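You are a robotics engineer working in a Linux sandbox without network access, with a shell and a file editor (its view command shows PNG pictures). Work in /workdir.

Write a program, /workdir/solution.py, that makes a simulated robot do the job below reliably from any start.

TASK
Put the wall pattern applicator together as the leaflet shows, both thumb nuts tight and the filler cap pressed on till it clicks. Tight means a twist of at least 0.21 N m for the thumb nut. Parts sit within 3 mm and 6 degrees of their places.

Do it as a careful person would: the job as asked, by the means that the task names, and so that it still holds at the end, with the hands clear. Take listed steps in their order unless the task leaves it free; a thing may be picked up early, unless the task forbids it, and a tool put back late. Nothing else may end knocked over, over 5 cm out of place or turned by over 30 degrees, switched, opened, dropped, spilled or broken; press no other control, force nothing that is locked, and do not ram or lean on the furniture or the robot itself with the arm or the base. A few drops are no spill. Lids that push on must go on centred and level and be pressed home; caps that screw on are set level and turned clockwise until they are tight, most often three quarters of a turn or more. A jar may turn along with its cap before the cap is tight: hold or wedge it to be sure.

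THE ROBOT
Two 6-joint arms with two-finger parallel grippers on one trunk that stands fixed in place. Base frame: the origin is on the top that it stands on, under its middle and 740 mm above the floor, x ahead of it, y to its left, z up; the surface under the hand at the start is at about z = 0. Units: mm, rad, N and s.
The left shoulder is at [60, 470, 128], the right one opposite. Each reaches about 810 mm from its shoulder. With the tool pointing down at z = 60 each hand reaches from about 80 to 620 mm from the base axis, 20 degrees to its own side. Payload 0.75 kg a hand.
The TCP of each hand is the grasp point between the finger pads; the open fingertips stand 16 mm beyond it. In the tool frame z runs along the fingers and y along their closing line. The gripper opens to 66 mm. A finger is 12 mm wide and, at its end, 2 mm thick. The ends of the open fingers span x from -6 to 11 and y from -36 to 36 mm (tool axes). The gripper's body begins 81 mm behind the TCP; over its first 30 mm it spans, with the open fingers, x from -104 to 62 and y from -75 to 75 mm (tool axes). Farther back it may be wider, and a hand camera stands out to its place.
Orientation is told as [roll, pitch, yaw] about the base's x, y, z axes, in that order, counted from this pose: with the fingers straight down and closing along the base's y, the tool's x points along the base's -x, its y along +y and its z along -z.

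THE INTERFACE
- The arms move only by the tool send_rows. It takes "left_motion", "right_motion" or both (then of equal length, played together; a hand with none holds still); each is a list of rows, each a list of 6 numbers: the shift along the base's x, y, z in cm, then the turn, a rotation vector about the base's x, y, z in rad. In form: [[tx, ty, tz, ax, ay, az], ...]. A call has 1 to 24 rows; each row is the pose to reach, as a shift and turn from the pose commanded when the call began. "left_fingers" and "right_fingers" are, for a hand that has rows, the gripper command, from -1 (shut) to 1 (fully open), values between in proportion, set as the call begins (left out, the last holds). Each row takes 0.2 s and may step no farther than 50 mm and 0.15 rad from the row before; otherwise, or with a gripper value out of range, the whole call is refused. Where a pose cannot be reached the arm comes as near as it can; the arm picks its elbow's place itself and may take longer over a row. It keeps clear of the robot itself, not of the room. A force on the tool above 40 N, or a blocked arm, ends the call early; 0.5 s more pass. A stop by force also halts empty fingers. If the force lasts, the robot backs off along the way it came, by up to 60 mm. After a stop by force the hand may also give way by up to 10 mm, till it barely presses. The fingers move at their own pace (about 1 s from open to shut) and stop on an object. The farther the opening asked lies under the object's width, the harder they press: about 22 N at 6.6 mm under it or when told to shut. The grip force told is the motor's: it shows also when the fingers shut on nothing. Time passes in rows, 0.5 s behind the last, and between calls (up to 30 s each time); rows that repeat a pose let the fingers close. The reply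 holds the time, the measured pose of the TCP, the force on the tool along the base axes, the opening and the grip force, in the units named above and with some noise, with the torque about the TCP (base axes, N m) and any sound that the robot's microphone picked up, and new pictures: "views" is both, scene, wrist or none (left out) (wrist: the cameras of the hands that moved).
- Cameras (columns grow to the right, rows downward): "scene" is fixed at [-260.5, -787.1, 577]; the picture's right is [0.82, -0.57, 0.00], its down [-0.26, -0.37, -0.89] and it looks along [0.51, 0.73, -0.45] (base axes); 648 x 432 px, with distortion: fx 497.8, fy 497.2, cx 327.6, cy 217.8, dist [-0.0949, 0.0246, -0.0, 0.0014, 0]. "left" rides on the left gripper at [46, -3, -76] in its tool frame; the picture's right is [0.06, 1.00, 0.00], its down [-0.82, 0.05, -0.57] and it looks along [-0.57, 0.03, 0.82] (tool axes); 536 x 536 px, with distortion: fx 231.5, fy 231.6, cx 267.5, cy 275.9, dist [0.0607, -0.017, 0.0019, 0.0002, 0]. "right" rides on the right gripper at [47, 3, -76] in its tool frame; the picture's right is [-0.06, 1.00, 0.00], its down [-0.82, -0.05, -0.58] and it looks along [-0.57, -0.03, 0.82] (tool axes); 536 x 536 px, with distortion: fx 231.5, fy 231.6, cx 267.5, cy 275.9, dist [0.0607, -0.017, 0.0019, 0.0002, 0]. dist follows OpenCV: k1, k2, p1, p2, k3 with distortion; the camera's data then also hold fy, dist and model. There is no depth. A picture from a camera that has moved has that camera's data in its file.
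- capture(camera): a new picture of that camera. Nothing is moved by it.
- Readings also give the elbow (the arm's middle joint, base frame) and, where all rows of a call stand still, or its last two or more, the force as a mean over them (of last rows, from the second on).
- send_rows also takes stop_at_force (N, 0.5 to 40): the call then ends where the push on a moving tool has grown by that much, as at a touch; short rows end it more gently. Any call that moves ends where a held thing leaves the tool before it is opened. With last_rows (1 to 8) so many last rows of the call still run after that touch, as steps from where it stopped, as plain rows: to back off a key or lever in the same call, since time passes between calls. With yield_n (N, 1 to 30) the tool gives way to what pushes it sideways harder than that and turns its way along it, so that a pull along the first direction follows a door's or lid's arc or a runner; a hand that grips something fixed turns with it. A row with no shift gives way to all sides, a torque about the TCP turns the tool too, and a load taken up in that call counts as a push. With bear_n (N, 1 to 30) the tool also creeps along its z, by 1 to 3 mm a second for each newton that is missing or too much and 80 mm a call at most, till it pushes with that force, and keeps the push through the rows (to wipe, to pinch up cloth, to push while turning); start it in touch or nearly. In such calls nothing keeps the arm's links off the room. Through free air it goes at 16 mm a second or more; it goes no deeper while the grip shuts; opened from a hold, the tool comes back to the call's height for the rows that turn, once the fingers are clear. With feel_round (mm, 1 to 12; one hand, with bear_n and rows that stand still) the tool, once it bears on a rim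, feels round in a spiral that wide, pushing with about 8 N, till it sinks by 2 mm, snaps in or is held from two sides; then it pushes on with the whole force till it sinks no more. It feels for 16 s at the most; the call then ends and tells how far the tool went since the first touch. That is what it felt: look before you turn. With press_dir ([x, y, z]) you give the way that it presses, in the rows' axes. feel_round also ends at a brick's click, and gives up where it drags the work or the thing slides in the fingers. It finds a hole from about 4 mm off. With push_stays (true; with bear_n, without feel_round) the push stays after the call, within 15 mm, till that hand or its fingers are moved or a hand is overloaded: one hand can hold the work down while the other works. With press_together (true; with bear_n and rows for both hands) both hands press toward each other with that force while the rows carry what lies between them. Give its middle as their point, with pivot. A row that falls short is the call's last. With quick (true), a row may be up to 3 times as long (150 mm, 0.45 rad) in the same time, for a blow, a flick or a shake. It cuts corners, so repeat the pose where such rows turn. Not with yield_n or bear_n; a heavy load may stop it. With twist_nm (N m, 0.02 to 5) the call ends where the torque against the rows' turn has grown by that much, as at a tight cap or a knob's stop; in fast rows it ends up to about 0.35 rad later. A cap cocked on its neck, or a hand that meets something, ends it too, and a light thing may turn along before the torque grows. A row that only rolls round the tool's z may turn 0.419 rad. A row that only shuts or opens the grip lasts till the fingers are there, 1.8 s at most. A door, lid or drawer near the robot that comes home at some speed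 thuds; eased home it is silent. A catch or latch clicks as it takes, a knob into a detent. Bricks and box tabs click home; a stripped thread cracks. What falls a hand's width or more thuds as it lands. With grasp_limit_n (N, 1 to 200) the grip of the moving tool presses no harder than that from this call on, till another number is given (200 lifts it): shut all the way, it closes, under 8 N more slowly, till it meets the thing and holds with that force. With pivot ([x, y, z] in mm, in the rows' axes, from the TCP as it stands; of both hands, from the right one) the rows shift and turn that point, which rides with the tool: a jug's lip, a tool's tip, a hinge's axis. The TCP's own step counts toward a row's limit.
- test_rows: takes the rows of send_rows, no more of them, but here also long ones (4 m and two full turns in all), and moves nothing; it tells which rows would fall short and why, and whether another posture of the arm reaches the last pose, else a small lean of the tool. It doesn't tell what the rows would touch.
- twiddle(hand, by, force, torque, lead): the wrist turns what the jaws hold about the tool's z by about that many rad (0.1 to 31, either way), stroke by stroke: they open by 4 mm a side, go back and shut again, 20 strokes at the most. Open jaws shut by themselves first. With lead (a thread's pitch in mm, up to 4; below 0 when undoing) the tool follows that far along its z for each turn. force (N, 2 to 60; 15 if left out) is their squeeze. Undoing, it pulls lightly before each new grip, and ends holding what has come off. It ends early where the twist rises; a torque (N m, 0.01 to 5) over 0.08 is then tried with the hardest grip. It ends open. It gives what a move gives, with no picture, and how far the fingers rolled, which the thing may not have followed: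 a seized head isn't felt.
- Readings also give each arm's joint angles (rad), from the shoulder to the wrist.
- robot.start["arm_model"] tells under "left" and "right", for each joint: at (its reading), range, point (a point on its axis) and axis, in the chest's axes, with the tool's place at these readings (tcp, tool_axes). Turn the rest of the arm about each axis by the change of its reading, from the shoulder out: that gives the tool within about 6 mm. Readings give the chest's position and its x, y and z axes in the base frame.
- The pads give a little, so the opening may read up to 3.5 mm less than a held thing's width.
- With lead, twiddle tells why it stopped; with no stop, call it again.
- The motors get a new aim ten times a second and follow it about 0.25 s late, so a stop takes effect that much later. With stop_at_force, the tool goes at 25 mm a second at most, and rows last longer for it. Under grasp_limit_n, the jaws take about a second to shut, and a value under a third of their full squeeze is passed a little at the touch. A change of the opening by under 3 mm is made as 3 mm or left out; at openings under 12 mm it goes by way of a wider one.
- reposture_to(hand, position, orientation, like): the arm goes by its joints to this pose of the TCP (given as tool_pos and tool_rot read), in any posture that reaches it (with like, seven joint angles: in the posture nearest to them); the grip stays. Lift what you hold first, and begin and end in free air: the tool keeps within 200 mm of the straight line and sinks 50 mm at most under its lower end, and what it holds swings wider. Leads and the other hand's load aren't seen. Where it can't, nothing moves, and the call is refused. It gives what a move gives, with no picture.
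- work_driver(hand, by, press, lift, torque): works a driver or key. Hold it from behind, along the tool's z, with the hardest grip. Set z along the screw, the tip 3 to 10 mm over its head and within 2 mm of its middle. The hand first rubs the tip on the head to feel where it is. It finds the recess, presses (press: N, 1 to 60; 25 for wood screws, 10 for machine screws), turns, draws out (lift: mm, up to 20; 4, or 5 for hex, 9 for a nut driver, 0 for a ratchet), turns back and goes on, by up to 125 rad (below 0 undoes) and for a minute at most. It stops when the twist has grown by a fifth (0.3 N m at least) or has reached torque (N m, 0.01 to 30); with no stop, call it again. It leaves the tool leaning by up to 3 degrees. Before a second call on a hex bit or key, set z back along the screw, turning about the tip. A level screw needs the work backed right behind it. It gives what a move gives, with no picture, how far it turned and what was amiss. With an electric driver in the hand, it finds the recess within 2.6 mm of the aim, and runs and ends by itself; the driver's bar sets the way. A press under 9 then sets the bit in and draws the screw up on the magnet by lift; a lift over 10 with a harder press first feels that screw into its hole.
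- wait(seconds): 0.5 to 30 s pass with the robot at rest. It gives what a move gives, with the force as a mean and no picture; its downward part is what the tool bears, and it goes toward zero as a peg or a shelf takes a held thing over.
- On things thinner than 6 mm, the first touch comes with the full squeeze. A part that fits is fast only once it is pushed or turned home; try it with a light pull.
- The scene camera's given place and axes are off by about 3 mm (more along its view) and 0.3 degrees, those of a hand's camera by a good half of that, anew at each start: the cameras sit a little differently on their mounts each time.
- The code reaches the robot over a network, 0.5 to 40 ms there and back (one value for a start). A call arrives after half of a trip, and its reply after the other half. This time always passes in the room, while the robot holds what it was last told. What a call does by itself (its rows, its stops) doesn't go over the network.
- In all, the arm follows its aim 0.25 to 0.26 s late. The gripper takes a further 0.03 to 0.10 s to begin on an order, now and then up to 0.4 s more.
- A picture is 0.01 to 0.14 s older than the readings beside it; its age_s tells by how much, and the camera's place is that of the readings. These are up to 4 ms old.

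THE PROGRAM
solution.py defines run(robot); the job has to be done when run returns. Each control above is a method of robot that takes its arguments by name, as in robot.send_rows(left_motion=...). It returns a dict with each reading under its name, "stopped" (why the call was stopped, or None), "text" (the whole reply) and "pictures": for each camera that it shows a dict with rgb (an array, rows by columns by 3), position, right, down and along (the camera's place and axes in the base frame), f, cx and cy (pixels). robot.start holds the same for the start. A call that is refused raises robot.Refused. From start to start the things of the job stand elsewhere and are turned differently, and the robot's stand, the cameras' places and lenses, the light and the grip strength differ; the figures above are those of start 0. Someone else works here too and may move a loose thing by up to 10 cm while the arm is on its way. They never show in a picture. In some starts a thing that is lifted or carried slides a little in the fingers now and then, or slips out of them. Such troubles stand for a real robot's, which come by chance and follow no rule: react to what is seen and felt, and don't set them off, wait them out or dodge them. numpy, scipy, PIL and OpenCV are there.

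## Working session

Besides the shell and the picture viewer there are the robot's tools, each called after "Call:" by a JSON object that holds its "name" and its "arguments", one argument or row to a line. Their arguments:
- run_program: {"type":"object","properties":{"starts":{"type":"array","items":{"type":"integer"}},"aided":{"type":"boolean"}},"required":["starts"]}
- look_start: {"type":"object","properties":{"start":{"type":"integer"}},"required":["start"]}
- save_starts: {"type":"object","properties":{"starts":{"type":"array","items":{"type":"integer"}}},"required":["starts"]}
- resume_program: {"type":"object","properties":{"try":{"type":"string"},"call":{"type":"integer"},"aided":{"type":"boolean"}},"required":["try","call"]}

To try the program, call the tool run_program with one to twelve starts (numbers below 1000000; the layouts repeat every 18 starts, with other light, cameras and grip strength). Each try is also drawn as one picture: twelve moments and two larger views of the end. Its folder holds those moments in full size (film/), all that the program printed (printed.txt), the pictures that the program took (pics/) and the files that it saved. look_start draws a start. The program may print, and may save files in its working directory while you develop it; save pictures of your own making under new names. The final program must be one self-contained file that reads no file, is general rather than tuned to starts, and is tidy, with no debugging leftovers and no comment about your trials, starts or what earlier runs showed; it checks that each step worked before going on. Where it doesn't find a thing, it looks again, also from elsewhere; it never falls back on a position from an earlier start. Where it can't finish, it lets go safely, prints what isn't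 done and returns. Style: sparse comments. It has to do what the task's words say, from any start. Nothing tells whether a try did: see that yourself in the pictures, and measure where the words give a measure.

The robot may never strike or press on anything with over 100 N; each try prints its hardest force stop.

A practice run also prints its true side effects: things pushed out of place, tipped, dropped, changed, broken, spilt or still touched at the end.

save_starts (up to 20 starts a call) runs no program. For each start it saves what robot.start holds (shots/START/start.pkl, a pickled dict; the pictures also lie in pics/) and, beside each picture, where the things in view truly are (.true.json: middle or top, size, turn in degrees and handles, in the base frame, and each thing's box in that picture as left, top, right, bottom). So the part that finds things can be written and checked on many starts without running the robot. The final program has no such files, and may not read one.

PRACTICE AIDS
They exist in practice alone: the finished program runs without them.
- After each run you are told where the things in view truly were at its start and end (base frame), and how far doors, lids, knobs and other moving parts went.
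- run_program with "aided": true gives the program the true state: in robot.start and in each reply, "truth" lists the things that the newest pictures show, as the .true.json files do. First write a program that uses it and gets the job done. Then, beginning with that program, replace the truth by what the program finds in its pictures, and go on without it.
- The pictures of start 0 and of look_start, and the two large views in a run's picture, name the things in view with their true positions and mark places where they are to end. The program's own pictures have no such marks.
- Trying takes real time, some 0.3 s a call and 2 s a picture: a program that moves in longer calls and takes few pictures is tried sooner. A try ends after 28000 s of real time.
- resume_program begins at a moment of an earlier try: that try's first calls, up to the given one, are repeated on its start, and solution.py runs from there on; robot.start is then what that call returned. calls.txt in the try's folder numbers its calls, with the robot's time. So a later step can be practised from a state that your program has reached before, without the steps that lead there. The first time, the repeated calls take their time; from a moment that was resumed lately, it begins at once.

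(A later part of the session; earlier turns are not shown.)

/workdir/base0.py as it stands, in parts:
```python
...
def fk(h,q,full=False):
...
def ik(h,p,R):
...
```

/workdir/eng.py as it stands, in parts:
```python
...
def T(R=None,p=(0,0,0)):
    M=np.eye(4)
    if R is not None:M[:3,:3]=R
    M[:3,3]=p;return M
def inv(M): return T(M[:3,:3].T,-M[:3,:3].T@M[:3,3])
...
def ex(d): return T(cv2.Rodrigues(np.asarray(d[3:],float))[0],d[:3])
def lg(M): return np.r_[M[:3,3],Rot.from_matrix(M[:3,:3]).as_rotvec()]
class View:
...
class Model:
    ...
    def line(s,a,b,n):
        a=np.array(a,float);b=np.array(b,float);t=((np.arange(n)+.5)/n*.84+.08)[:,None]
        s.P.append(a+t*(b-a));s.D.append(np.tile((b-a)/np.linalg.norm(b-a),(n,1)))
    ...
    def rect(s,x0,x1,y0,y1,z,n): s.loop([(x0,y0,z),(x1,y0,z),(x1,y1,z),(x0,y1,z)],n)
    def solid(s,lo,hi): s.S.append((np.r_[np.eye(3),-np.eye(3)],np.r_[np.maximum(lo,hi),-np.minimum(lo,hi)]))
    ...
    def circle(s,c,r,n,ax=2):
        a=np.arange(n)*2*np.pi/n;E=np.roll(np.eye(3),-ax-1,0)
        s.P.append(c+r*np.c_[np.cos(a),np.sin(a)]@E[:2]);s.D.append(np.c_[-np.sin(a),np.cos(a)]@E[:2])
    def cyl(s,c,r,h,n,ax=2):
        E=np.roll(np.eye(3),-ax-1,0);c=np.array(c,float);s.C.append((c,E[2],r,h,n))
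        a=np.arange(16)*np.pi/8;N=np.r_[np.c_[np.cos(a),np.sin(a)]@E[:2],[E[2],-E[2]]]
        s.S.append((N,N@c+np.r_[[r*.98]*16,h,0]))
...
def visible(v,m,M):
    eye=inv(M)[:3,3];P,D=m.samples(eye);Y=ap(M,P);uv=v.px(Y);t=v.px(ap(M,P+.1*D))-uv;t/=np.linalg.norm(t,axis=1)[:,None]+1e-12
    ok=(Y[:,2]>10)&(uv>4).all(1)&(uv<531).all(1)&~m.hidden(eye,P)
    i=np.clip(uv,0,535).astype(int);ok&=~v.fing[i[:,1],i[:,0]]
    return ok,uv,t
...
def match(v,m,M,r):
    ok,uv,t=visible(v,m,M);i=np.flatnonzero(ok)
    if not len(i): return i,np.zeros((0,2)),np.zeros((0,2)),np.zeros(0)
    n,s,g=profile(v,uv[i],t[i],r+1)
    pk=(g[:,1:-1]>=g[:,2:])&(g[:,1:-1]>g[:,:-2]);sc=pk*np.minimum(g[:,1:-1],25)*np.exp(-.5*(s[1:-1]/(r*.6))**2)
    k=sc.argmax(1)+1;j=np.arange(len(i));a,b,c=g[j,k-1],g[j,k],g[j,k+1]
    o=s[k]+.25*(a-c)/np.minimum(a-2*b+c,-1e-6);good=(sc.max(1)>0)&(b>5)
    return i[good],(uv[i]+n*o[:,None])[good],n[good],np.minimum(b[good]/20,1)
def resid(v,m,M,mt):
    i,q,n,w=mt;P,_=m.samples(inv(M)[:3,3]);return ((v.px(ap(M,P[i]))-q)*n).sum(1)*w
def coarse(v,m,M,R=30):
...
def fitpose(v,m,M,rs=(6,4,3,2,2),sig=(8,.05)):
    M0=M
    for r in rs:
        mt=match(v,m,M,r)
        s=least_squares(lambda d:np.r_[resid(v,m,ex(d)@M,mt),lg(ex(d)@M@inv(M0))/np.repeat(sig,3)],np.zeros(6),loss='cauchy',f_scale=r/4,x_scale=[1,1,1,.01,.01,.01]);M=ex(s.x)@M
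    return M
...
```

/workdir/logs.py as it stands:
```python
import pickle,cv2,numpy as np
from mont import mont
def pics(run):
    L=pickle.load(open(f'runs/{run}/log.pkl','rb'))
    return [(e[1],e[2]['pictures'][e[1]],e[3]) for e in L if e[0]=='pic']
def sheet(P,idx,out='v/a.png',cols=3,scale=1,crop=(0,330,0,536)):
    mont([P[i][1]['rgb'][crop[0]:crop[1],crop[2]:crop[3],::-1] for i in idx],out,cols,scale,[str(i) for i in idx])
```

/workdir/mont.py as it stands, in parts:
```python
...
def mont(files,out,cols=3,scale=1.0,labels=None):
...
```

Call:
{"name": "run_program", "arguments": {
  "starts": [1,9,12],
  "aided": true
}}

```text
start 1: the program ran to its end; ended at 269 s after 321 calls; force stops 0; side effects: none; picture: runs/005_start1/film.png
truly, at the start (base frame, mm): bearing block middle [313.0, -227.0, 13.0], turned -23.0 degrees; bearing block middle [357.0, -192.0, 13.0], turned -46.0 degrees; bearing block middle [397.0, -317.0, 13.0], turned 131.0 degrees; bearing block middle [161.0, -12.0, 13.0], turned -98.0 degrees; bearing block middle [196.0, -125.0, 13.0], turned -136.0 degrees; bearing block middle [414.0, -453.0, 13.0], turned -17.0 degrees; pattern roller middle [350.0, 325.0, 40.0], turned -90.0 degrees; sponge roller middle [440.0, 325.0, 40.0], turned -90.0 degrees; scoop roller middle [260.0, 325.0, 40.0], turned -90.0 degrees; keeper bar middle [136.0, -228.0, 5.0], turned 97.0 degrees; keeper bar middle [205.0, -402.0, 5.0], turned -110.0 degrees; paint wiper middle [563.0, -280.0, 5.0], turned -135.0 degrees; thumb nut middle [181.0, -322.0, 8.0], turned -124.0 degrees; thumb nut middle [519.0, -135.0, 8.0], turned 17.0 degrees; filler cap middle [151.0, -76.0, 8.0], turned -43.0 degrees; applicator frame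 middle [387.0, 30.0, 48.0], turned -90.0 degrees
truly, at the end (base frame, mm): bearing block middle [313.0, -227.0, 13.0], turned -23.0 degrees; bearing block middle [357.0, -192.0, 13.0], turned -46.0 degrees; bearing block middle [397.0, -317.0, 13.0], turned 131.0 degrees; bearing block middle [161.0, -12.0, 13.0], turned -98.0 degrees; bearing block middle [196.0, -125.0, 13.0], turned -136.0 degrees; bearing block middle [414.0, -453.0, 13.0], turned -17.0 degrees; pattern roller middle [350.0, 325.0, 40.0], turned -90.0 degrees; sponge roller middle [440.0, 325.0, 40.0], turned -90.0 degrees; scoop roller middle [260.0, 325.0, 40.0], turned -90.0 degrees; keeper bar middle [136.0, -228.0, 5.0], turned 97.0 degrees; keeper bar middle [205.0, -402.0, 5.0], turned -110.0 degrees; paint wiper middle [563.0, -280.0, 5.0], turned -135.0 degrees; thumb nut middle [181.0, -322.0, 8.0], turned -124.0 degrees; thumb nut middle [519.0, -135.0, 8.0], turned 17.0 degrees; filler cap middle [151.0, -76.0, 8.0], turned -43.0 degrees; concealed hinge middle [283.0, -543.0, 26.0], turned -90.0 degrees
. 133.] err [-3.1 -1.9 -7.7] [-0.6  0.6 -0.1] dq [ 2.1  6.2 19.1  2.9 -7.7  2.2] F [1.2, 1.1, -1.6] w 66.1 None
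right t 251.2 cmd [305. -77. 133.] err [-3.2 -4.1 -7.6] [-0.7  0.6 -0.1] dq [-0.5 -1.3 25.4  3.2 -9.2 -0.8] F [-1.4, -0.9, -0.4] w 66.1 None
right t 252.2 cmd [305. -77. 136.] err [-3.7 -4.4 -9.4] [-0.8  0.8 -0.1] dq [-0.5  0.8 28.4  3.6 -9.3 -2. ] F [-1.9, -1.3, -0.7] w 66.1 None
right t 253.1 cmd [305. -77. 139.] err [-3.  -3.4 -8.6] [-0.8  0.8  0. ] dq [-0.5  2.8 23.5  3.9 -6.3 -3.1] F [-0.9, -1.3, -0.9] w 66.1 None
right t 254.0 cmd [305. -77. 142.] err [ -3.4  -3.8 -10.2] [-1.   0.8  0. ] dq [-0.5  4.8 25.8  4.2 -8.5 -2.3] F [-0.8, -1.3, -0.8] w 66.1 None
right t 254.9 cmd [305. -77. 145.] err [ -3.6  -4.2 -12.3] [-1.1  1.   0. ] dq [ -0.5   6.7  31.1   4.5 -10.6  -3.5] F [0.0, 0.1, -2.3] w 66.1 None
right t 255.9 cmd [305. -77. 148.] err [ -3.2  -3.5 -12.1] [-1.   1.1  0. ] dq [-0.5  8.4 28.6  4.8 -8.8 -4.7] F [-0.1, 1.3, -1.8] w 66.1 None
right t 256.8 cmd [305. -77. 145.] err [-2.4 -2.4 -8.6] [-0.8  0.7  0. ] dq [-0.5  6.7 19.1  4.5 -6.6 -3.5] F [0.0, 1.8, 0.1] w 66.1 None
right t 257.7 cmd [305. -77. 142.] err [-1.5 -1.4 -5.4] [-0.4  0.5 -0.1] dq [-0.5  3.8 11.8  4.2 -4.5 -2.3] F [1.2, 2.0, 0.0] w 66.1 None
right t 258.7 cmd [305. -77. 139.] err [-1.2 -1.  -3.6] [-0.2  0.4 -0.1] dq [-0.5  1.8  7.5  3.9 -4.3 -1.1] F [1.3, 1.8, 1.3] w 66.1 None
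right t 259.6 cmd [305. -77. 136.] err [-1.1 -1.  -2.7] [-0.1  0.3 -0.2] dq [-0.5 -0.2  9.4  3.6 -5.3  0. ] F [1.8, 2.2, 0.7] w 66.1 None
right t 260.5 cmd [305. -77. 133.] err [-0.8 -0.9 -2.1] [-0.1  0.2 -0.3] dq [-0.5 -2.3 11.4  3.2 -7.2  1.2] F [0.9, 1.7, 0.7] w 66.1 None
right t 261.4 cmd [305. -77. 130.] err [-1.1 -1.2 -1.2] [ 0.1  0.1 -0.3] dq [-0.5 -4.5 11.5  2.9 -7.2  2.4] F [0.3, 1.3, 1.0] w 66.1 None
right t 262.4 cmd [305. -77. 127.] err [-1.2 -1.5 -0.2] [ 0.1  0.1 -0.3] dq [-0.5 -6.8  9.8  2.5 -5.2  3.6] F [1.5, 2.0, 0.4] w 66.1 None
right t 263.3 cmd [305. -77. 130.] err [-2.  -2.5 -3.4] [-0.2  0.2 -0.3] dq [-0.5 -4.5 18.5  2.9 -8.2  2.4] F [0.2, 1.1, 0.9] w 66.1 None
right t 264.2 cmd [305. -77. 133.] err [-2.8 -3.9 -6.3] [-0.6  0.5 -0.2] dq [-0.5 -2.3 23.4  3.2 -7.2  1.2] F [-0.9, -2.0, -0.6] w 66.1 None
right t 265.8 cmd [305. -77. 233.] err [-1.  -1.1 -9.1] [-0.8  0.8 -0.1] dq [-0.5  4.9 22.4  3.9 -8.  -2.4] F [-1.1, -1.8, -1.5] w 66.1 None
right t 268.9 cmd [ 250. -420.  300.] err [0.5 1.8 3.8] [ 0.6 -0.2  0. ] dq [ -0.3   2.3 -14.1   9.    6.2   2.7] F [1.9, 0.6, 1.9] w 66.1 None

start 9: the program ran to its end; ended at 267 s after 321 calls; force stops 0; side effects: none; picture: runs/005_start9/film.png
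truly, at the start (base frame, mm): bearing block middle [83.0, -38.0, 13.0], turned -145.0 degrees; bearing block middle [329.0, -416.0, 13.0], turned 113.0 degrees; bearing block middle [4.0, -313.0, 13.0], turned -132.0 degrees; bearing block middle [202.0, -244.0, 13.0], turned 3.0 degrees; bearing block middle [130.0, -44.0, 13.0], turned 37.0 degrees; bearing block middle [104.0, -86.0, 13.0], turned -11.0 degrees; pattern roller middle [301.0, 225.0, 40.0], turned -90.0 degrees; sponge roller middle [391.0, 225.0, 40.0], turned -90.0 degrees; scoop roller middle [211.0, 225.0, 40.0], turned -90.0 degrees; keeper bar middle [60.0, -261.0, 5.0], turned 77.0 degrees; keeper bar middle [349.0, -511.0, 5.0], turned -6.0 degrees; paint wiper middle [478.0, -314.0, 5.0], turned 98.0 degrees; thumb nut middle [331.0, -259.0, 8.0], turned -84.0 degrees; thumb nut middle [252.0, -409.0, 8.0], turned -74.0 degrees; filler cap middle [279.0, -288.0, 8.0], turned 69.0 degrees; applicator frame middle [337.0, -70.0, 48.0], turned -90.0 degrees
truly, at the end (base frame, mm): bearing block middle [83.0, -38.0, 13.0], turned -145.0 degrees; bearing block middle [329.0, -416.0, 13.0], turned 113.0 degrees; bearing block middle [4.0, -313.0, 13.0], turned -132.0 degrees; bearing block middle [202.0, -244.0, 13.0], turned 3.0 degrees; bearing block middle [130.0, -44.0, 13.0], turned 37.0 degrees; bearing block middle [104.0, -86.0, 13.0], turned -11.0 degrees; pattern roller middle [301.0, 225.0, 40.0], turned -90.0 degrees; sponge roller middle [391.0, 225.0, 40.0], turned -90.0 degrees; scoop roller middle [211.0, 225.0, 40.0], turned -90.0 degrees; keeper bar middle [60.0, -261.0, 5.0], turned 77.0 degrees; keeper bar middle [349.0, -511.0, 5.0], turned -6.0 degrees; paint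 wiper middle [478.0, -314.0, 5.0], turned 98.0 degrees; thumb nut middle [331.0, -259.0, 8.0], turned -84.0 degrees; thumb nut middle [252.0, -409.0, 8.0], turned -74.0 degrees; filler cap middle [279.0, -288.0, 8.0], turned 69.0 degrees; concealed hinge middle [232.0, -643.0, 26.0], turned -90.0 degrees
.1  0.1] dq [ 2.5 -0.9 10.7 -5.5 -2.4  3.3] F [0.7, -0.1, -0.3] w 66.1 None
right t 250.2 cmd [ 255. -177.  133.] err [-1.2 -4.3 -2.7] [-0.5 -0.   0. ] dq [-1.2 -5.8 16.6 -5.2 -2.8 -0.5] F [-0.3, -0.4, 0.8] w 66.1 None
right t 251.1 cmd [ 255. -177.  136.] err [-1.7 -4.5 -4.5] [-0.7  0.2  0. ] dq [-1.2 -2.6 18.3 -4.6 -3.7 -1. ] F [-0.8, -1.3, -1.4] w 66.1 None
right t 252.1 cmd [ 255. -177.  139.] err [-1.7 -4.  -4.8] [-0.8  0.3  0. ] dq [-1.2  0.5 16.2 -4.  -1.6 -0.5] F [-0.9, -0.8, -1.5] w 66.1 None
right t 253.0 cmd [ 255. -177.  142.] err [-2.1 -3.9 -6.5] [-1.   0.4 -0.1] dq [ 0.8  3.6 18.1 -3.4 -4.5  2.1] F [-1.3, -0.7, -1.6] w 66.1 None
right t 253.9 cmd [ 255. -177.  145.] err [-2.3 -3.9 -7.8] [-1.   0.5  0. ] dq [ 0.8  6.5 20.2 -2.9 -5.4  0.7] F [0.3, -0.1, -1.8] w 66.1 None
right t 254.9 cmd [ 255. -177.  148.] err [-2.2 -3.7 -8.8] [-1.1  0.6  0. ] dq [ 0.8  7.4 20.3 -2.4 -4.3 -0.7] F [0.3, 0.0, -0.9] w 66.1 None
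right t 255.8 cmd [ 255. -177.  145.] err [-1.7 -2.9 -5.4] [-0.8  0.3  0. ] dq [ 0.8  4.5 13.2 -2.9 -1.4  0.7] F [0.1, -1.0, -1.0] w 66.1 None
right t 256.8 cmd [ 255. -177.  142.] err [-0.4 -1.6 -2.3] [-0.4  0.  -0.1] dq [ 0.8  1.6  6.1 -3.4 -0.5  2.1] F [0.5, 1.0, 0.2] w 66.1 None
right t 257.7 cmd [ 255. -177.  139.] err [-0.1 -1.1 -0.7] [-0.2 -0.2 -0.1] dq [ 0.8 -1.5  4.2 -4.  -1.6  3.5] F [1.2, 1.0, 0.7] w 66.1 None
right t 258.7 cmd [ 255. -177.  136.] err [ 0.  -1.   0.3] [-0.1 -0.2 -0.2] dq [ 0.8 -4.6  4.3 -4.6  0.3  5. ] F [0.2, -0.1, 1.4] w 66.1 None
right t 259.6 cmd [ 255. -177.  133.] err [ 0.3 -0.8  1.5] [ 0.  -0.5 -0.3] dq [ 0.8 -7.8  2.6 -5.2 -2.8  6.5] F [0.3, 0.6, 0.7] w 66.1 None
right t 260.6 cmd [ 255. -177.  130.] err [ 0.6 -0.6  2.7] [ 0.2 -0.6 -0.3] dq [ 0.8 -9.2  0.9 -5.8 -0.9  7.9] F [-0.9, -0.6, 0.8] w 66.1 None
right t 261.5 cmd [ 255. -177.  127.] err [ 0.7 -0.4  3.8] [ 0.2 -0.6 -0.3] dq [ 0.8 -8.6 -1.7 -6.4  3.   7.4] F [0.2, 0.0, 1.9] w 66.1 None
right t 262.4 cmd [ 255. -177.  130.] err [-0.2 -1.5  0.4] [-0.1 -0.3 -0.2] dq [ 0.8 -5.2  4.9 -5.8 -0.9  5.9] F [0.1, -0.9, 0.5] w 66.1 None
right t 263.4 cmd [ 255. -177.  133.] err [-1.3 -2.9 -2.5] [-0.5  0.  -0.2] dq [ 0.8 -1.8 11.6 -5.2 -2.8  4.5] F [0.5, -0.1, -0.2] w 66.1 None
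right t 264.9 cmd [ 255. -177.  233.] err [-1.6 -1.9 -8.3] [-1.   0.5  0.4] dq [ 0.8  5.7 20.8 -2.9 -4.9 -8.3] F [0.8, -0.1, -1.2] w 66.1 None
right t 267.4 cmd [ 250. -420.  300.] err [-0.5 -0.9 -1.2] [-0.1  0.6  0. ] dq [-4.3  2.3  2.9  2.   5.2 -4.3] F [-0.6, -0.2, -2.2] w 66.1 None

start 12: the program ran to its end; ended at 260 s after 321 calls; force stops 0; side effects: none; picture: runs/005_start12/film.png
truly, at the start (base frame, mm): bearing block middle [252.0, -97.0, 13.0], turned 17.0 degrees; bearing block middle [298.0, -134.0, 13.0], turned 97.0 degrees; bearing block middle [138.0, 77.0, 13.0], turned 14.0 degrees; bearing block middle [605.0, -171.0, 13.0], turned 177.0 degrees; bearing block middle [84.0, 6.0, 13.0], turned -38.0 degrees; bearing block middle [123.0, -78.0, 13.0], turned -67.0 degrees; pattern roller middle [350.0, 375.0, 40.0], turned -90.0 degrees; sponge roller middle [440.0, 375.0, 40.0], turned -90.0 degrees; scoop roller middle [260.0, 375.0, 40.0], turned -90.0 degrees; keeper bar middle [230.0, -232.0, 5.0], turned 99.0 degrees; keeper bar middle [215.0, -335.0, 10.0], turned -98.0 degrees; paint wiper middle [461.0, -210.0, 28.0], turned -90.0 degrees; thumb nut middle [219.0, -154.0, 8.0], turned -42.0 degrees; thumb nut middle [329.0, -361.0, 8.0], turned -123.0 degrees; filler cap middle [359.0, -127.0, 8.0], turned -159.0 degrees; applicator frame middle [387.0, 80.0, 48.0], turned -90.0 degrees
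truly, at the end (base frame, mm): bearing block middle [252.0, -97.0, 13.0], turned 17.0 degrees; bearing block middle [298.0, -134.0, 13.0], turned 97.0 degrees; bearing block middle [138.0, 77.0, 13.0], turned 14.0 degrees; bearing block middle [605.0, -171.0, 13.0], turned 177.0 degrees; bearing block middle [84.0, 6.0, 13.0], turned -38.0 degrees; bearing block middle [123.0, -78.0, 13.0], turned -67.0 degrees; pattern roller middle [350.0, 375.0, 40.0], turned -90.0 degrees; sponge roller middle [440.0, 375.0, 40.0], turned -90.0 degrees; scoop roller middle [260.0, 375.0, 40.0], turned -90.0 degrees; keeper bar middle [230.0, -232.0, 5.0], turned 99.0 degrees; keeper bar middle [215.0, -335.0, 10.0], turned -98.0 degrees; paint wiper middle [461.0, -210.0, 28.0], turned -90.0 degrees; thumb nut middle [219.0, -154.0, 8.0], turned -42.0 degrees; thumb nut middle [329.0, -361.0, 8.0], turned -123.0 degrees; filler cap middle [359.0, -127.0, 8.0], turned -159.0 degrees; concealed hinge middle [283.0, -493.0, 26.0], turned -90.0 degrees
5. -29. 133.] err [-2.8  0.1 -9.4] [-0.8  0.6 -0.3] dq [ 3.8 13.2  9.9  1.3 -6.   8.7] F [0.0, 1.4, 0.8] w 66.0 None
right t 241.5 cmd [305. -27. 133.] err [-3.1 -2.4 -9.3] [-1.   0.6 -0.3] dq [ 1.7  4.8 20.3  1.6 -5.7  6.1] F [-1.5, -1.5, -1.3] w 66.0 None
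right t 242.5 cmd [305. -27. 136.] err [-2.9 -2.6 -9.6] [-1.1  0.7 -0.2] dq [ 1.7  6.2 20.1  1.8 -4.9  5. ] F [-1.1, -1.8, -1.8] w 66.0 None
right t 243.4 cmd [305. -27. 139.] err [-2.7 -2.1 -9.8] [-1.1  0.7 -0.2] dq [ 1.7  7.5 19.   2.1 -5.   3.9] F [-1.3, -1.9, -1.6] w 66.0 None
right t 244.3 cmd [305. -27. 142.] err [ -3.2  -2.7 -12.3] [-1.2  0.9 -0.2] dq [ 1.7  8.7 25.1  2.3 -9.3  2.8] F [-1.5, -0.4, -1.1] w 66.0 None
right t 245.2 cmd [305. -27. 145.] err [ -3.3  -2.9 -12.2] [-1.3  0.9 -0.1] dq [ 1.7  9.9 23.4  2.5 -6.6  1.7] F [-0.1, -1.5, -1.4] w 66.0 None
right t 246.2 cmd [305. -27. 148.] err [ -3.2  -2.5 -12.8] [-1.3  1.   0. ] dq [ 1.7 10.9 22.8  2.7 -4.9  0.6] F [-0.2, -0.6, -1.0] w 66.0 None
right t 247.1 cmd [305. -27. 145.] err [-2.5 -1.8 -9.1] [-1.1  0.8  0. ] dq [ 1.7  9.9 14.4  2.5 -0.6  1.7] F [0.1, 0.6, -0.6] w 66.0 None
right t 248.0 cmd [305. -27. 142.] err [-1.5 -0.2 -6. ] [-0.6  0.5 -0.1] dq [ 1.7  8.7  6.1  2.3 -2.3  2.8] F [1.6, 1.6, 0.4] w 66.0 None
right t 248.9 cmd [305. -27. 139.] err [-1.1  0.1 -3.9] [-0.4  0.4 -0.2] dq [ 1.7  7.5  1.   2.1 -0.   3.9] F [0.8, 2.7, 0.9] w 66.0 None
right t 249.9 cmd [305. -27. 136.] err [-1.4 -0.1 -3.6] [-0.4  0.3 -0.2] dq [1.7 4.2 4.1 1.8 0.1 5. ] F [1.5, 4.1, -0.3] w 66.0 None
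right t 250.8 cmd [305. -27. 133.] err [-1.   0.4 -1.1] [-0.3  0.2 -0.3] dq [ 1.7  2.8 -1.7  1.6  2.3  6.1] F [1.4, 3.0, 1.5] w 66.0 None
right t 251.7 cmd [305. -27. 130.] err [-0.9  0.5 -1.3] [-0.2  0.2 -0.4] dq [ 1.7  1.3  0.7  1.3 -0.7  7.1] F [1.1, 2.3, 1.1] w 66.0 None
right t 252.6 cmd [305. -27. 127.] err [-1.2 -0.4 -2.1] [-0.2  0.2 -0.4] dq [ 1.7 -0.3  5.2  1.1 -1.6  8.2] F [1.2, 2.5, 0.8] w 66.0 None
right t 253.6 cmd [305. -27. 130.] err [-1.8 -1.5 -5. ] [-0.5  0.4 -0.4] dq [ 1.7  1.3 12.7  1.3 -3.7  7.1] F [0.6, -0.7, -0.2] w 66.0 None
right t 254.5 cmd [305. -27. 133.] err [-2.4 -3.  -7.8] [-0.9  0.6 -0.3] dq [ 1.7  2.8 20.3  1.6 -5.7  6.1] F [-0.9, -0.3, -1.2] w 66.0 None
right t 256.0 cmd [305. -27. 233.] err [-2.7 -1.4 -2.3] [-0.2  0.2  0.3] dq [ 1.7 -8.2 22.6  1.7 -6.7 -5.5] F [-2.4, -4.5, -3.0] w 66.0 None
right t 259.5 cmd [ 250. -420.  300.] err [2.  2.  7.2] [ 0.9 -0.2 -0.1] dq [ -6.3   9.3 -31.1  14.   15.2  -0.3] F [1.2, 0.5, 1.4] w 66.0 None
```

```bash
cd /workdir; cat > m3.py <<'E'
from eng import *
import sys
def frame():
    m=Model();H=54
    for s in(-1,1):
        m.solid((-88,s*96,6),(140,s*118,H))
        m.line((-88,s*118,H),(140,s*118,H),60);m.line((-88,s*96,H),(83,s*96,H),50);m.line((-88,s*96,H),(-88,s*118,H),8)
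        for x in(-88,140): m.line((x,s*118,26),(x,s*118,H),8)
        for p in(-52,0,52): m.rect(p-10.4,p+10.4,s*107-7.4,s*107+7.4,H,(8,6))
        m.line((84,s*96,H),(84,s*107,H),5);m.line((88,s*96,H),(88,s*107,H),5);m.line((84,s*107,H),(88,s*107,H),2)
        m.cyl((-26,s*107,H),2.75,35,0);m.cyl((26,s*107,H),2.75,28,0)
    m.solid((96,-96,6),(140,96,H));m.line((96,-96,H),(96,96,H),50);m.line((140,-118,H),(140,118,H),60)
    m.solid((-88,-96,6),(-83,96,40));m.line((-88,-96,40),(-88,96,40),40);m.line((-83,-96,40),(-83,96,40),40)
    m.cyl((120,-50,H),10,8,4);m.circle((120,-50,62),10,24);m.circle((120,-50,62),6.5,24)
    return m
def score(v,m,M):
    mt=match(v,m,M,2);r=resid(v,m,M,mt)/mt[3];return (np.abs(r)<.6).sum()/max(1,visible(v,m,M)[0].sum()),(np.abs(r)<.6).sum()
if __name__=='__main__':
  run=sys.argv[1];F=T(None,eval(sys.argv[2]));m=frame();out=[]
  L=pickle.load(open(f'runs/{run}/log.pkl','rb'));E={};prev=None
  for k,e in enumerate(L):
    if e[0]!='pic': continue
    h=e[1];v=View(e[2]['pictures'][h]);best=(0,)
    for C in ([T(E[h][0]@v.T[:3,:3],v.T[:3,3]+E[h][1])] if h in E else [])+[v.T,v.T@ex([0,0,0,.05,0,0]),v.T@ex([0,0,0,-.05,0,0])]:
        M=fitpose(v,m,coarse(v,m,inv(C)@F),(6,4,3,2,1.5));s=score(v,m,M)
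        if s[0]>best[0]: best=(s[0],s[1],M)
        if s[0]>.7: break
    C=F@inv(best[2])
    if best[0]>.65: E[h]=(C[:3,:3]@v.T[:3,:3].T,C[:3,3]-v.T[:3,3])
    out.append(dict(h=h,C=C,V=v.T,s=best[:2],last={a:b for a,b in e[3].items() if a.startswith(h) or a=='t'},cmd=L[k-1][2]))
  pickle.dump(out,open(f'cal_{run}.pkl','wb'));print(np.array([o['s'][0] for o in out]))
E
export OMP_NUM_THREADS=1; (python3 m3.py 005_start1 '(315,30,0)' & python3 m3.py 005_start9 '(265,-70,0)'; wait; python3 m3.py 005_start12 '(315,80,0)') | cut -c1-170 | head -12
```

```text
[0.9  0.91 0.91 0.96 0.94 0.91 0.94 0.88 0.88 0.89 0.9  0.88 0.96 0.95 0.95 0.95 0.92 0.92 0.93 0.9  0.96 0.96 0.91 0.85 0.94 0.9  0.95 0.95 0.93 0.98 0.9  0.88 0.98
 0.94 0.92 0.89 0.93 0.95 0.94 0.94 0.96 0.95 0.95 0.95 0.94 0.95 0.94 0.95 0.94 0.94 0.93 0.94 0.95 0.95 0.93 0.94 0.95 0.95 0.95 0.95 0.96 0.96 0.96 0.96 0.94 0.94
 0.95 0.94 0.93 0.95 0.94 0.95 0.94 0.93 0.94 0.95 0.94 0.95 0.95 0.98 0.91 0.85 0.91 0.93 0.91 0.92 0.98 0.92 0.94 0.97 0.95 0.96 0.94 0.9  0.9  0.94 0.98 0.95 0.94
 0.85 0.96 0.96 0.89 0.96 0.93 0.96 0.95 0.92 0.88 0.95 0.95 0.87 0.96 0.95 0.93 0.93 0.93 0.93 0.95 0.94 0.94 0.93 0.92 0.94 0.94 0.94 0.96 0.94 0.93 0.94 0.93 0.92
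 0.94 0.94 0.94 0.94 0.92 0.95 0.94 0.94 0.94 0.93 0.94 0.96 0.96 0.95 0.93 0.94 0.93 0.93 0.94 0.95 0.96 0.93 0.93 0.93]
[0.96 0.86 0.67 0.85 0.92 0.88 0.81 0.89 0.94 0.88 0.79 0.88 0.78 0.85 0.85 0.83 0.87 0.82 0.88 0.85 0.88 0.8  0.9  0.83 0.89 0.76 0.9  0.82 0.9  0.88 0.86 0.84 0.83
 0.82 0.92 0.93 0.96 0.96 0.98 0.97 0.97 0.97 0.97 0.96 0.96 0.98 0.97 0.97 0.97 0.97 0.97 0.95 0.96 0.97 0.96 0.98 0.99 0.97 0.97 0.97 0.96 0.96 0.96 0.95 0.96 0.97
 0.97 0.97 0.96 0.96 0.94 0.95 0.97 0.98 0.96 0.96 0.96 0.97 0.95 0.94 0.92 0.93 0.98 0.9  0.88 0.94 0.95 0.8  0.97 0.92 0.98 0.89 0.91 0.98 0.94 0.95 0.87 0.9  0.92
 0.97 0.91 0.89 0.96 0.9  0.97 0.88 0.86 0.98 0.83 0.89 0.84 0.9  0.9  0.83 0.97 0.97 0.97 0.96 0.95 0.96 0.94 0.94 0.94 0.96 0.97 0.97 0.97 0.97 0.97 0.96 0.98 0.97
 0.97 0.97 0.96 0.96 0.96 0.96 0.96 0.98 0.97 0.97 0.97 0.96 0.97 0.98 0.97 0.95 0.96 0.98 0.96 0.96 0.97 0.96 0.96 0.97]
[0.9  0.9  0.94 0.9  0.88 0.89 0.9  0.86 0.89 0.89 0.96 0.93 0.9  0.88 0.84 0.87 0.87 0.87 0.93 0.88 0.89 0.78 0.88 0.88 0.85 0.92 0.78 0.85 0.87 0.85 0.93 0.88 0.81
 0.87 0.83 0.88 0.9  0.89 0.9  0.89 0.91 0.9  0.89 0.89 0.9  0.9  0.89 0.9  0.89 0.9  0.9  0.9  0.9  0.89 0.88 0.88 0.87 0.89 0.89 0.88 0.89 0.89 0.9  0.89 0.89 0.91
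```

```bash
cd /workdir; cat > m4.py <<'E'
from eng import *
def grav(h,q):
    p,R,P,A=fk(h,q,True)
    cm=[(P[1]+P[2])/2,(P[2]+P[3])/2,P[3]+R[:,2]*75-R[:,0]*8];ms=[.8,.85,.9];fr=[2,4,6]
    return np.array([sum(m*np.cross(c-P[j],[0,0,-9.81e-3])@A[j] for c,m,f in zip(cm,ms,fr) if j<f) for j in range(6)])
def load(run,h):
    D=[o for o in pickle.load(open(f'cal_{run}.pkl','rb')) if o['h']==h]
    for o in D:
        o['qr']=np.delete(o['last'][h+'_joint angles'],2)
    mt=np.mean([lg(inv(T(*fk(h,o['qr'])[::-1]))@o['V']) for o in D],0);mt=ex(mt)
    for o in D:
        t=o['V']@inv(mt);o['q']=ik(h,t[:3,3],t[:3,:3]);o['tg']=grav(h,o['q']);o['qc']=ik(h,*o['cmd'])
    return D,mt
if __name__=='__main__':
 for run in('005_start1','005_start9','005_start12'):
  for h in('left','right'):
    D,mt=load(run,h)
    def pred(x,o,mode):
        q=o['q']+x[:6]*1e-3+x[6:12]*1e-3*o['tg']*(mode>0)+(mode>1)*1e-3*x[21:27]*np.tanh(o['tg']/.03)+(mode>2)*1e-3*x[27:33]*np.tanh((o['qc']-o['q'])/.003)
        return T(None,x[12:15])@T(*fk(h,q)[::-1])@mt@ex(x[15:21]*[1,1,1,1e-3,1e-3,1e-3])
    def res(x,mode,D): return np.r_[np.concatenate([lg(inv(pred(x,o,mode))@o['C'])*[1,1,1,200,200,200] for o in D]),x*np.r_[[.01]*12,[.2]*3,[.3]*3,[.1]*3,[.02]*12]]
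    for mode in(0,1,3):
        s=least_squares(res,np.zeros(33),args=(mode,D[:36]));r=s.fun[:-33].reshape(-1,6)
        print(run,h,mode,'rms',r[:,:3].std(0),np.degrees(r[:,3:].std(0)/200))
        if mode==3:print('   off',s.x[:6].round(),'cmp',s.x[6:12].round(1),'base',s.x[12:15].round(1),'mount',s.x[15:21].round(1),'gs',s.x[21:27].round(),'dir',s.x[27:].round())
E
python3 m4.py
```

```text
005_start1 left 0 rms [0.75 0.68 0.49] [0.19 0.18 0.11]
005_start1 left 1 rms [0.74 0.68 0.49] [0.15 0.18 0.11]
005_start1 left 3 rms [0.73 0.68 0.46] [0.15 0.17 0.12]
   off [-15.   3.  -5.  54.  18.  66.] cmp [  0.   -0.    0.  -17.1  -7.9  -0.9] base [ 1.9  3.4 -4.2] mount [ 0.   3.3 -4.2  2.7  2.4  0.9] gs [ 0.  1. -1.  1. -0.  2.] dir [-0.  0. -0.  0.  0.  0.]
005_start1 right 0 rms [0.57 0.63 0.6 ] [0.1  0.09 0.05]
005_start1 right 1 rms [0.56 0.63 0.6 ] [0.09 0.09 0.05]
005_start1 right 3 rms [0.55 0.6  0.55] [0.1  0.08 0.05]
   off [  2.   5.   0. -13.  41. -16.] cmp [-0.  -0.1 -1.2 -4.4 -4.4  0.1] base [ 6.2  1.5 -2.6] mount [ 0.2 -0.1 -2.8 -3.5 -2.9 -2.3] gs [-0.  1.  0.  0. -0.  0.] dir [-0.  1. -0. -1. -0.  0.]
005_start9 left 0 rms [0.39 0.52 0.43] [0.08 0.07 0.06]
005_start9 left 1 rms [0.39 0.52 0.38] [0.07 0.07 0.06]
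005_start9 left 3 rms [0.37 0.46 0.36] [0.07 0.07 0.06]
   off [ -4.  -1.  -4.   5.  10. -21.] cmp [ 0.   0.2  2.3 -7.6 -3.5  0.6] base [ 3.1 -0.5 -1.5] mount [-0.5  1.9 -1.  -1.7  0.6  0.9] gs [-0. -0. -1.  0.  0. -0.] dir [ 1.  1.  0.  0. -0.  1.]
005_start9 right 0 rms [0.49 0.49 0.35] [0.08 0.08 0.07]
005_start9 right 1 rms [0.48 0.49 0.35] [0.08 0.08 0.07]
005_start9 right 3 rms [0.46 0.48 0.35] [0.08 0.08 0.07]
   off [  6.   5. -13. -18.  41.   5.] cmp [ 0.  -0.1  1.9  3.2  2.9  0.9] base [ 4.4  0.7 -0.8] mount [-0.2 -1.5  0.1  4.   1.8  1.4] gs [ 0.  1. -3.  0.  0. -0.] dir [ 0. -0.  0. -1.  0. -0.]
005_start12 left 0 rms [0.68 1.13 0.82] [0.18 0.15 0.12]
005_start12 left 1 rms [0.66 1.1  0.81] [0.17 0.16 0.12]
005_start12 left 3 rms [0.64 1.06 0.74] [0.16 0.15 0.12]
   off [-24.  -7. -30.  81.   6. -19.] cmp [-0.  -0.1  8.3 -0.2 -8.4  2.6] base [ 1.6  4.4 -4.6] mount [ 1.2  1.6  2.5 -2.9 -1.7 -1.6] gs [ 0. -2. -7.  0. -1.  1.] dir [ 1. -1.  0.  1.  1. -1.]
005_start12 right 0 rms [0.4  0.46 0.38] [0.07 0.08 0.06]
005_start12 right 1 rms [0.39 0.46 0.38] [0.07 0.07 0.05]
005_start12 right 3 rms [0.39 0.46 0.34] [0.07 0.07 0.05]
   off [  5.  -2.   4.  -8. -40.   5.] cmp [-0.   0.1 -1.7  2.   1.7 -0. ] base [-8.  -1.5 -1.7] mount [ 0.1 -0.5  0.4 -1.2  1.2  0.8] gs [-0. -1.  1.  1.  0.  1.] dir [ 0.  0.  0. -0.  0.  0.]
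```

```bash
cd /workdir; cat > m5.py <<'E'
from m4 import *
import matplotlib
E
cat > m5.py <<'E'
from m4 import *
for run,h in(('005_start1','left'),('005_start12','right')):
    D,mt=load(run,h);D=D[36:]
    tc=[o['C']@inv(mt) for o in D];tv=[o['V']@inv(mt) for o in D]
    for o,a,b in list(zip(D,tc,tv))[:42:1]:
        if h=='left' : print((o['cmd'][0]-D[0]['cmd'][0]).round().astype(int),'read',(b[:3,3]-tv[0][:3,3]).round(1),'true-read',(a[:3,3]-b[:3,3]-tc[0][:3,3]+tv[0][:3,3]).round(1),'dqc',((o['qc']-D[0]['qc'])*1e3).round().astype(int),'dq',((o['q']-D[0]['q'])*1e3).round().astype(int))
for run in('005_start1','005_start9','005_start12'):
  for h in('left','right'):
    D,mt=load(run,h)
    e=np.array([(o['C']@inv(mt))[:3,3]-(o['V']@inv(mt))[:3,3] for o in D[36:]])
    dq=np.array([o['q']-o['qc'] for o in D[:36]]);mv=np.diff([o['qc'] for o in D[:36]],axis=0)
    fr=[np.linalg.lstsq(np.c_[np.ones(35),-np.sign(mv[:,j])],dq[1:,j]*1e3,rcond=None) for j in range(6)]
    print(run,h,e.std(0),'bias',np.array([f[0][0] for f in fr]).round(),'fric',np.array([f[0][1] for f in fr]).round(),'res',np.array([np.sqrt(f[1][0]/35) for f in fr]).round())
E
python3 m5.py
```

```text
[0 0 0] read [0. 0. 0.] true-read [0. 0. 0.] dqc [0 0 0 0 0 0] dq [0 0 0 0 0 0]
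[2 0 0] read [ 1.3  1.5 -1.6] true-read [ 0.2 -0.2  0.1] dqc [-4  4 -6  0  2 -4] dq [-5  4  0  0  2 -4]
[4 0 0] read [ 2.6  2.3 -3.4] true-read [ 0.1 -0.2  0.3] dqc [ -8   8 -11   0   4  -7] dq [-9  9 -2  0  4 -8]
[6 0 0] read [ 4.2  2.  -3.9] true-read [ 0.1 -0.1  0.4] dqc [-11  12 -17   1   6 -11] dq [-11  14  -6   1   4 -10]
[8 0 0] read [ 6.6  2.1 -3.8] true-read [ 0.1 -0.2  0. ] dqc [-15  16 -23   1   8 -15] dq [-16  18 -12   1   7 -15]
[6 0 0] read [ 6.7  2.1 -3.6] true-read [ 0.1 -0.3  0. ] dqc [-11  12 -17   1   6 -11] dq [-16  18 -12   1   7 -15]
[4 0 0] read [ 6.9  1.9 -3.7] true-read [ 0.1 -0.2  0.1] dqc [ -8   8 -11   0   4  -7] dq [-16  18 -13   1   5 -15]
[2 0 0] read [ 7.   1.7 -3.6] true-read [ 0.1 -0.2 -0.1] dqc [-4  4 -6  0  2 -4] dq [-16  18 -13   1   4 -15]
[0 0 0] read [ 5.6  1.1 -4.7] true-read [ 0.  -0.1  0.1] dqc [0 0 0 0 0 0] dq [-13  19 -10   2   2 -12]
[-2  0  0] read [ 3.4  1.5 -6.8] true-read [ 0.2 -0.   0.2] dqc [ 4 -4  6  0 -2  4] dq [-9 18 -2  1  0 -9]
[-4  0  0] read [ 1.4  1.3 -7.6] true-read [ 0.1 -0.1  0.1] dqc [ 8 -8 11  0 -4  7] dq [-5 16  4  2 -4 -5]
[-6  0  0] read [-0.6  1.5 -6.8] true-read [-0.1 -0.  -0. ] dqc [ 12 -12  17  -1  -6  11] dq [-2 10  9  2 -4 -2]
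[-4  0  0] read [-0.7  1.6 -6.8] true-read [-0.1 -0.1  0. ] dqc [ 8 -8 11  0 -4  7] dq [-2 10 10  2 -4 -2]
[-2  0  0] read [-0.8  1.7 -6.7] true-read [-0.  -0.1  0. ] dqc [ 4 -4  6  0 -2  4] dq [-2  9 10  2 -4 -2]
[-2  2  0] read [-0.8  1.7 -6.6] true-read [-0.  -0.1 -0. ] dqc [ 1 -9 12  0 -3  0] dq [-2  9 10  2 -4 -2]
[-2  4  0] read [-0.2  2.7 -6.8] true-read [ 0.2 -0.1 -0. ] dqc [ -3 -14  19   0  -5  -3] dq [-5  8 11  2 -4 -4]
[-2  6  0] read [ 0.2  4.6 -6.8] true-read [0.2 0.1 0. ] dqc [ -6 -18  25   1  -6  -7] dq [-8  5 16  2 -4 -9]
[-2  8  0] read [-0.4  6.7 -6.8] true-read [ 0.1 -0.5  0.2] dqc [ -9 -23  32   1  -7 -11] dq [-11  -1  24   2  -6 -12]
[-2 10  0] read [-0.4  8.8 -6.4] true-read [ 0.2 -0.5 -0.1] dqc [-13 -28  38   2  -9 -14] dq [-14  -7  30   2  -6 -15]
[-2  8  0] read [-0.1  8.6 -6.4] true-read [ 0.3 -0.5 -0. ] dqc [ -9 -23  32   1  -7 -11] dq [-14  -7  31   2  -8 -16]
[-2  6  0] read [-0.1  8.6 -6.3] true-read [ 0.2 -0.4 -0. ] dqc [ -6 -18  25   1  -6  -7] dq [-14  -7  30   2  -8 -16]
[-2  4  0] read [ 0.1  8.2 -5.6] true-read [-0.  -0.  -0.2] dqc [ -3 -14  19   0  -5  -3] dq [-14  -6  27   2  -5 -15]
[-2  2  0] read [ 0.7  5.9 -3.7] true-read [ 0.1 -0.2  0. ] dqc [ 1 -9 12  0 -3  0] dq [-11  -5  19   2  -4 -11]
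[-2  0  0] read [ 0.5  4.9 -3.5] true-read [ 0.2 -0.3  0.1] dqc [ 4 -4  6  0 -2  4] dq [-10  -3  16   2  -3  -9]
[-2 -2  0] read [ 0.9  2.9 -3.9] true-read [-0.  -0.1  0.1] dqc [ 7  1 -1 -1 -1  7] dq [-7  4  8  2 -2 -6]
[-2 -4  0] read [ 0.7 -0.  -4.2] true-read [-0.  -0.1  0.2] dqc [10  6 -8 -1  1 11] dq [-2 11  0  3 -1 -2]
[-2 -2  0] read [ 0.7 -0.  -4.2] true-read [-0.1 -0.2  0.2] dqc [ 7  1 -1 -1 -1  7] dq [-2 11  0  2 -1 -2]
[-2  0  0] read [ 0.7 -0.1 -4.3] true-read [-0.  -0.1  0.2] dqc [ 4 -4  6  0 -2  4] dq [-2 11  0  2 -2 -1]
[-2  0  3] read [-0.6  1.2 -4.2] true-read [ 0.1 -0.2 -0. ] dqc [ 4 -7 -1 -1  7  5] dq [-2 10  1  2  7 -1]
[-2  0  6] read [-1.   2.  -4.3] true-read [ 0.1 -0.3  0.2] dqc [ 4 -9 -8 -1 17  6] dq [-2 10  1  1 11 -1]
[-2  0  9] read [-1.8  2.7 -3.1] true-read [ 0.4 -0.3 -0. ] dqc [  4 -12 -15  -2  26   8] dq [-1  7  0  0 17  0]
[-2  0 12] read [-1.6  2.5  0.4] true-read [ 0.1 -0.3  0.2] dqc [  4 -14 -22  -2  35   9] dq [ -2   6 -11   0  30  -1]
[-2  0 15] read [-1.1  2.4  3. ] true-read [-0.2 -0.4  0.2] dqc [  4 -17 -29  -2  45  10] dq [ -2   5 -18   0  38  -2]
[-2  0 12] read [-0.2  1.2  3.5] true-read [-0.1 -0.2  0.2] dqc [  4 -14 -22  -2  35   9] dq [ -2   5 -19  -1  32  -1]
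[-2  0  9] read [ 1.  -0.1  3.7] true-read [ 0.  -0.1  0. ] dqc [  4 -12 -15  -2  26   8] dq [ -2   4 -19  -1  23  -1]
[-2  0  6] read [ 1.1 -0.2  2.2] true-read [ 0.2 -0.1 -0. ] dqc [ 4 -9 -8 -1 17  6] dq [ -2   3 -12   0  13   0]
[-2  0  3] read [ 1.3 -0.2  0.1] true-read [ 0.2 -0.1  0.3] dqc [ 4 -7 -1 -1  7  5] dq [-2  4 -5 -1  3 -1]
[-2  0  0] read [ 1.3 -0.  -1.7] true-read [ 0.2 -0.1  0.1] dqc [ 4 -4  6  0 -2  4] dq [-2  4  1  0 -4 -1]
[-2  0 -3] read [ 1.1  0.  -3.6] true-read [ 0.3 -0.   0. ] dqc [  4  -1  12   0 -11   2] dq [ -2   4   7   0 -13  -1]
[-2  0 -6] read [ 1.3  0.3 -5.5] true-read [ 0.1 -0.1 -0.2] dqc [  4   2  19   1 -21   1] dq [ -2   4  14   0 -23  -1]
[-2  0 -3] read [ 0.9  1.  -5.7] true-read [-0.1 -0.3  0. ] dqc [  4  -1  12   0 -11   2] dq [ -2   4  15  -1 -19  -1]
[-2  0  0] read [-0.5  2.1 -5.8] true-read [ 0.  -0.2  0. ] dqc [ 4 -4  6  0 -2  4] dq [ -2   4  14  -1 -10  -1]
005_start1 left [0.12 0.13 0.11] bias [-15.   5. -18.  21.  32. -20.] fric [ 4.  3.  6.  2. -2.  8.] res [12. 20. 33. 16. 26. 18.]
005_start1 right [0.1  0.12 0.12] bias [-2.  6.  2.  9. 10. -3.] fric [ 2.  4.  7. -1. -0.  4.] res [ 5. 13. 19. 11. 16.  9.]
005_start9 left [0.13 0.12 0.12] bias [-11.  10. -22.  25.  41. -12.] fric [ 2.  1. -1.  3. -7.  6.] res [ 5. 18. 29. 12. 24. 18.]
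005_start9 right [0.11 0.11 0.12] bias [-6.  4.  6.  5.  6. -8.] fric [-1.  4.  3.  2. -1.  5.] res [10. 10. 13. 13. 11. 11.]
005_start12 left [0.14 0.12 0.11] bias [-2.  7. -9.  4. 16. -5.] fric [ 1.  3.  1. -0. -3.  6.] res [ 7. 11. 17. 14. 19.  7.]
005_start12 right [0.33 0.15 0.3 ] bias [-8.  8. -9. 13. 15. -9.] fric [ 2.  3. -0.  1. -2.  7.] res [ 6. 15. 20. 10. 16.  9.]
```

```bash
cd /workdir
cat > m6.py <<'E'
from eng import *
ims=[]
for h in('left','right'):
  for s in range(0,18):
    d=pickle.load(open(f'shots/{s}/start.pkl','rb'));c=d['pictures'][h]
    im=c['rgb'].astype('f4').max(2);out=[]
    for x0,x1 in((165,215),(330,380)):
        sub=cv2.resize(im[205:265,x0:x1],None,fx=4,fy=4,interpolation=cv2.INTER_CUBIC)
        ims.append(cv2.resize((255*(c['rgb'][205:265,x0:x1,::-1]/255)**.6).astype('u1'),None,fx=3,fy=3,interpolation=cv2.INTER_CUBIC))
        cv2.line(ims[-1],(0,60),(150,60),(0,0,255));cv2.line(ims[-1],(75,0),(75,180),(0,0,255))
mont(ims[:12]+ims[12:24]+ims[36:48]+ims[48:60],'v/a.png',12)
E
python3 m6.py
```

```text
(no output)
```

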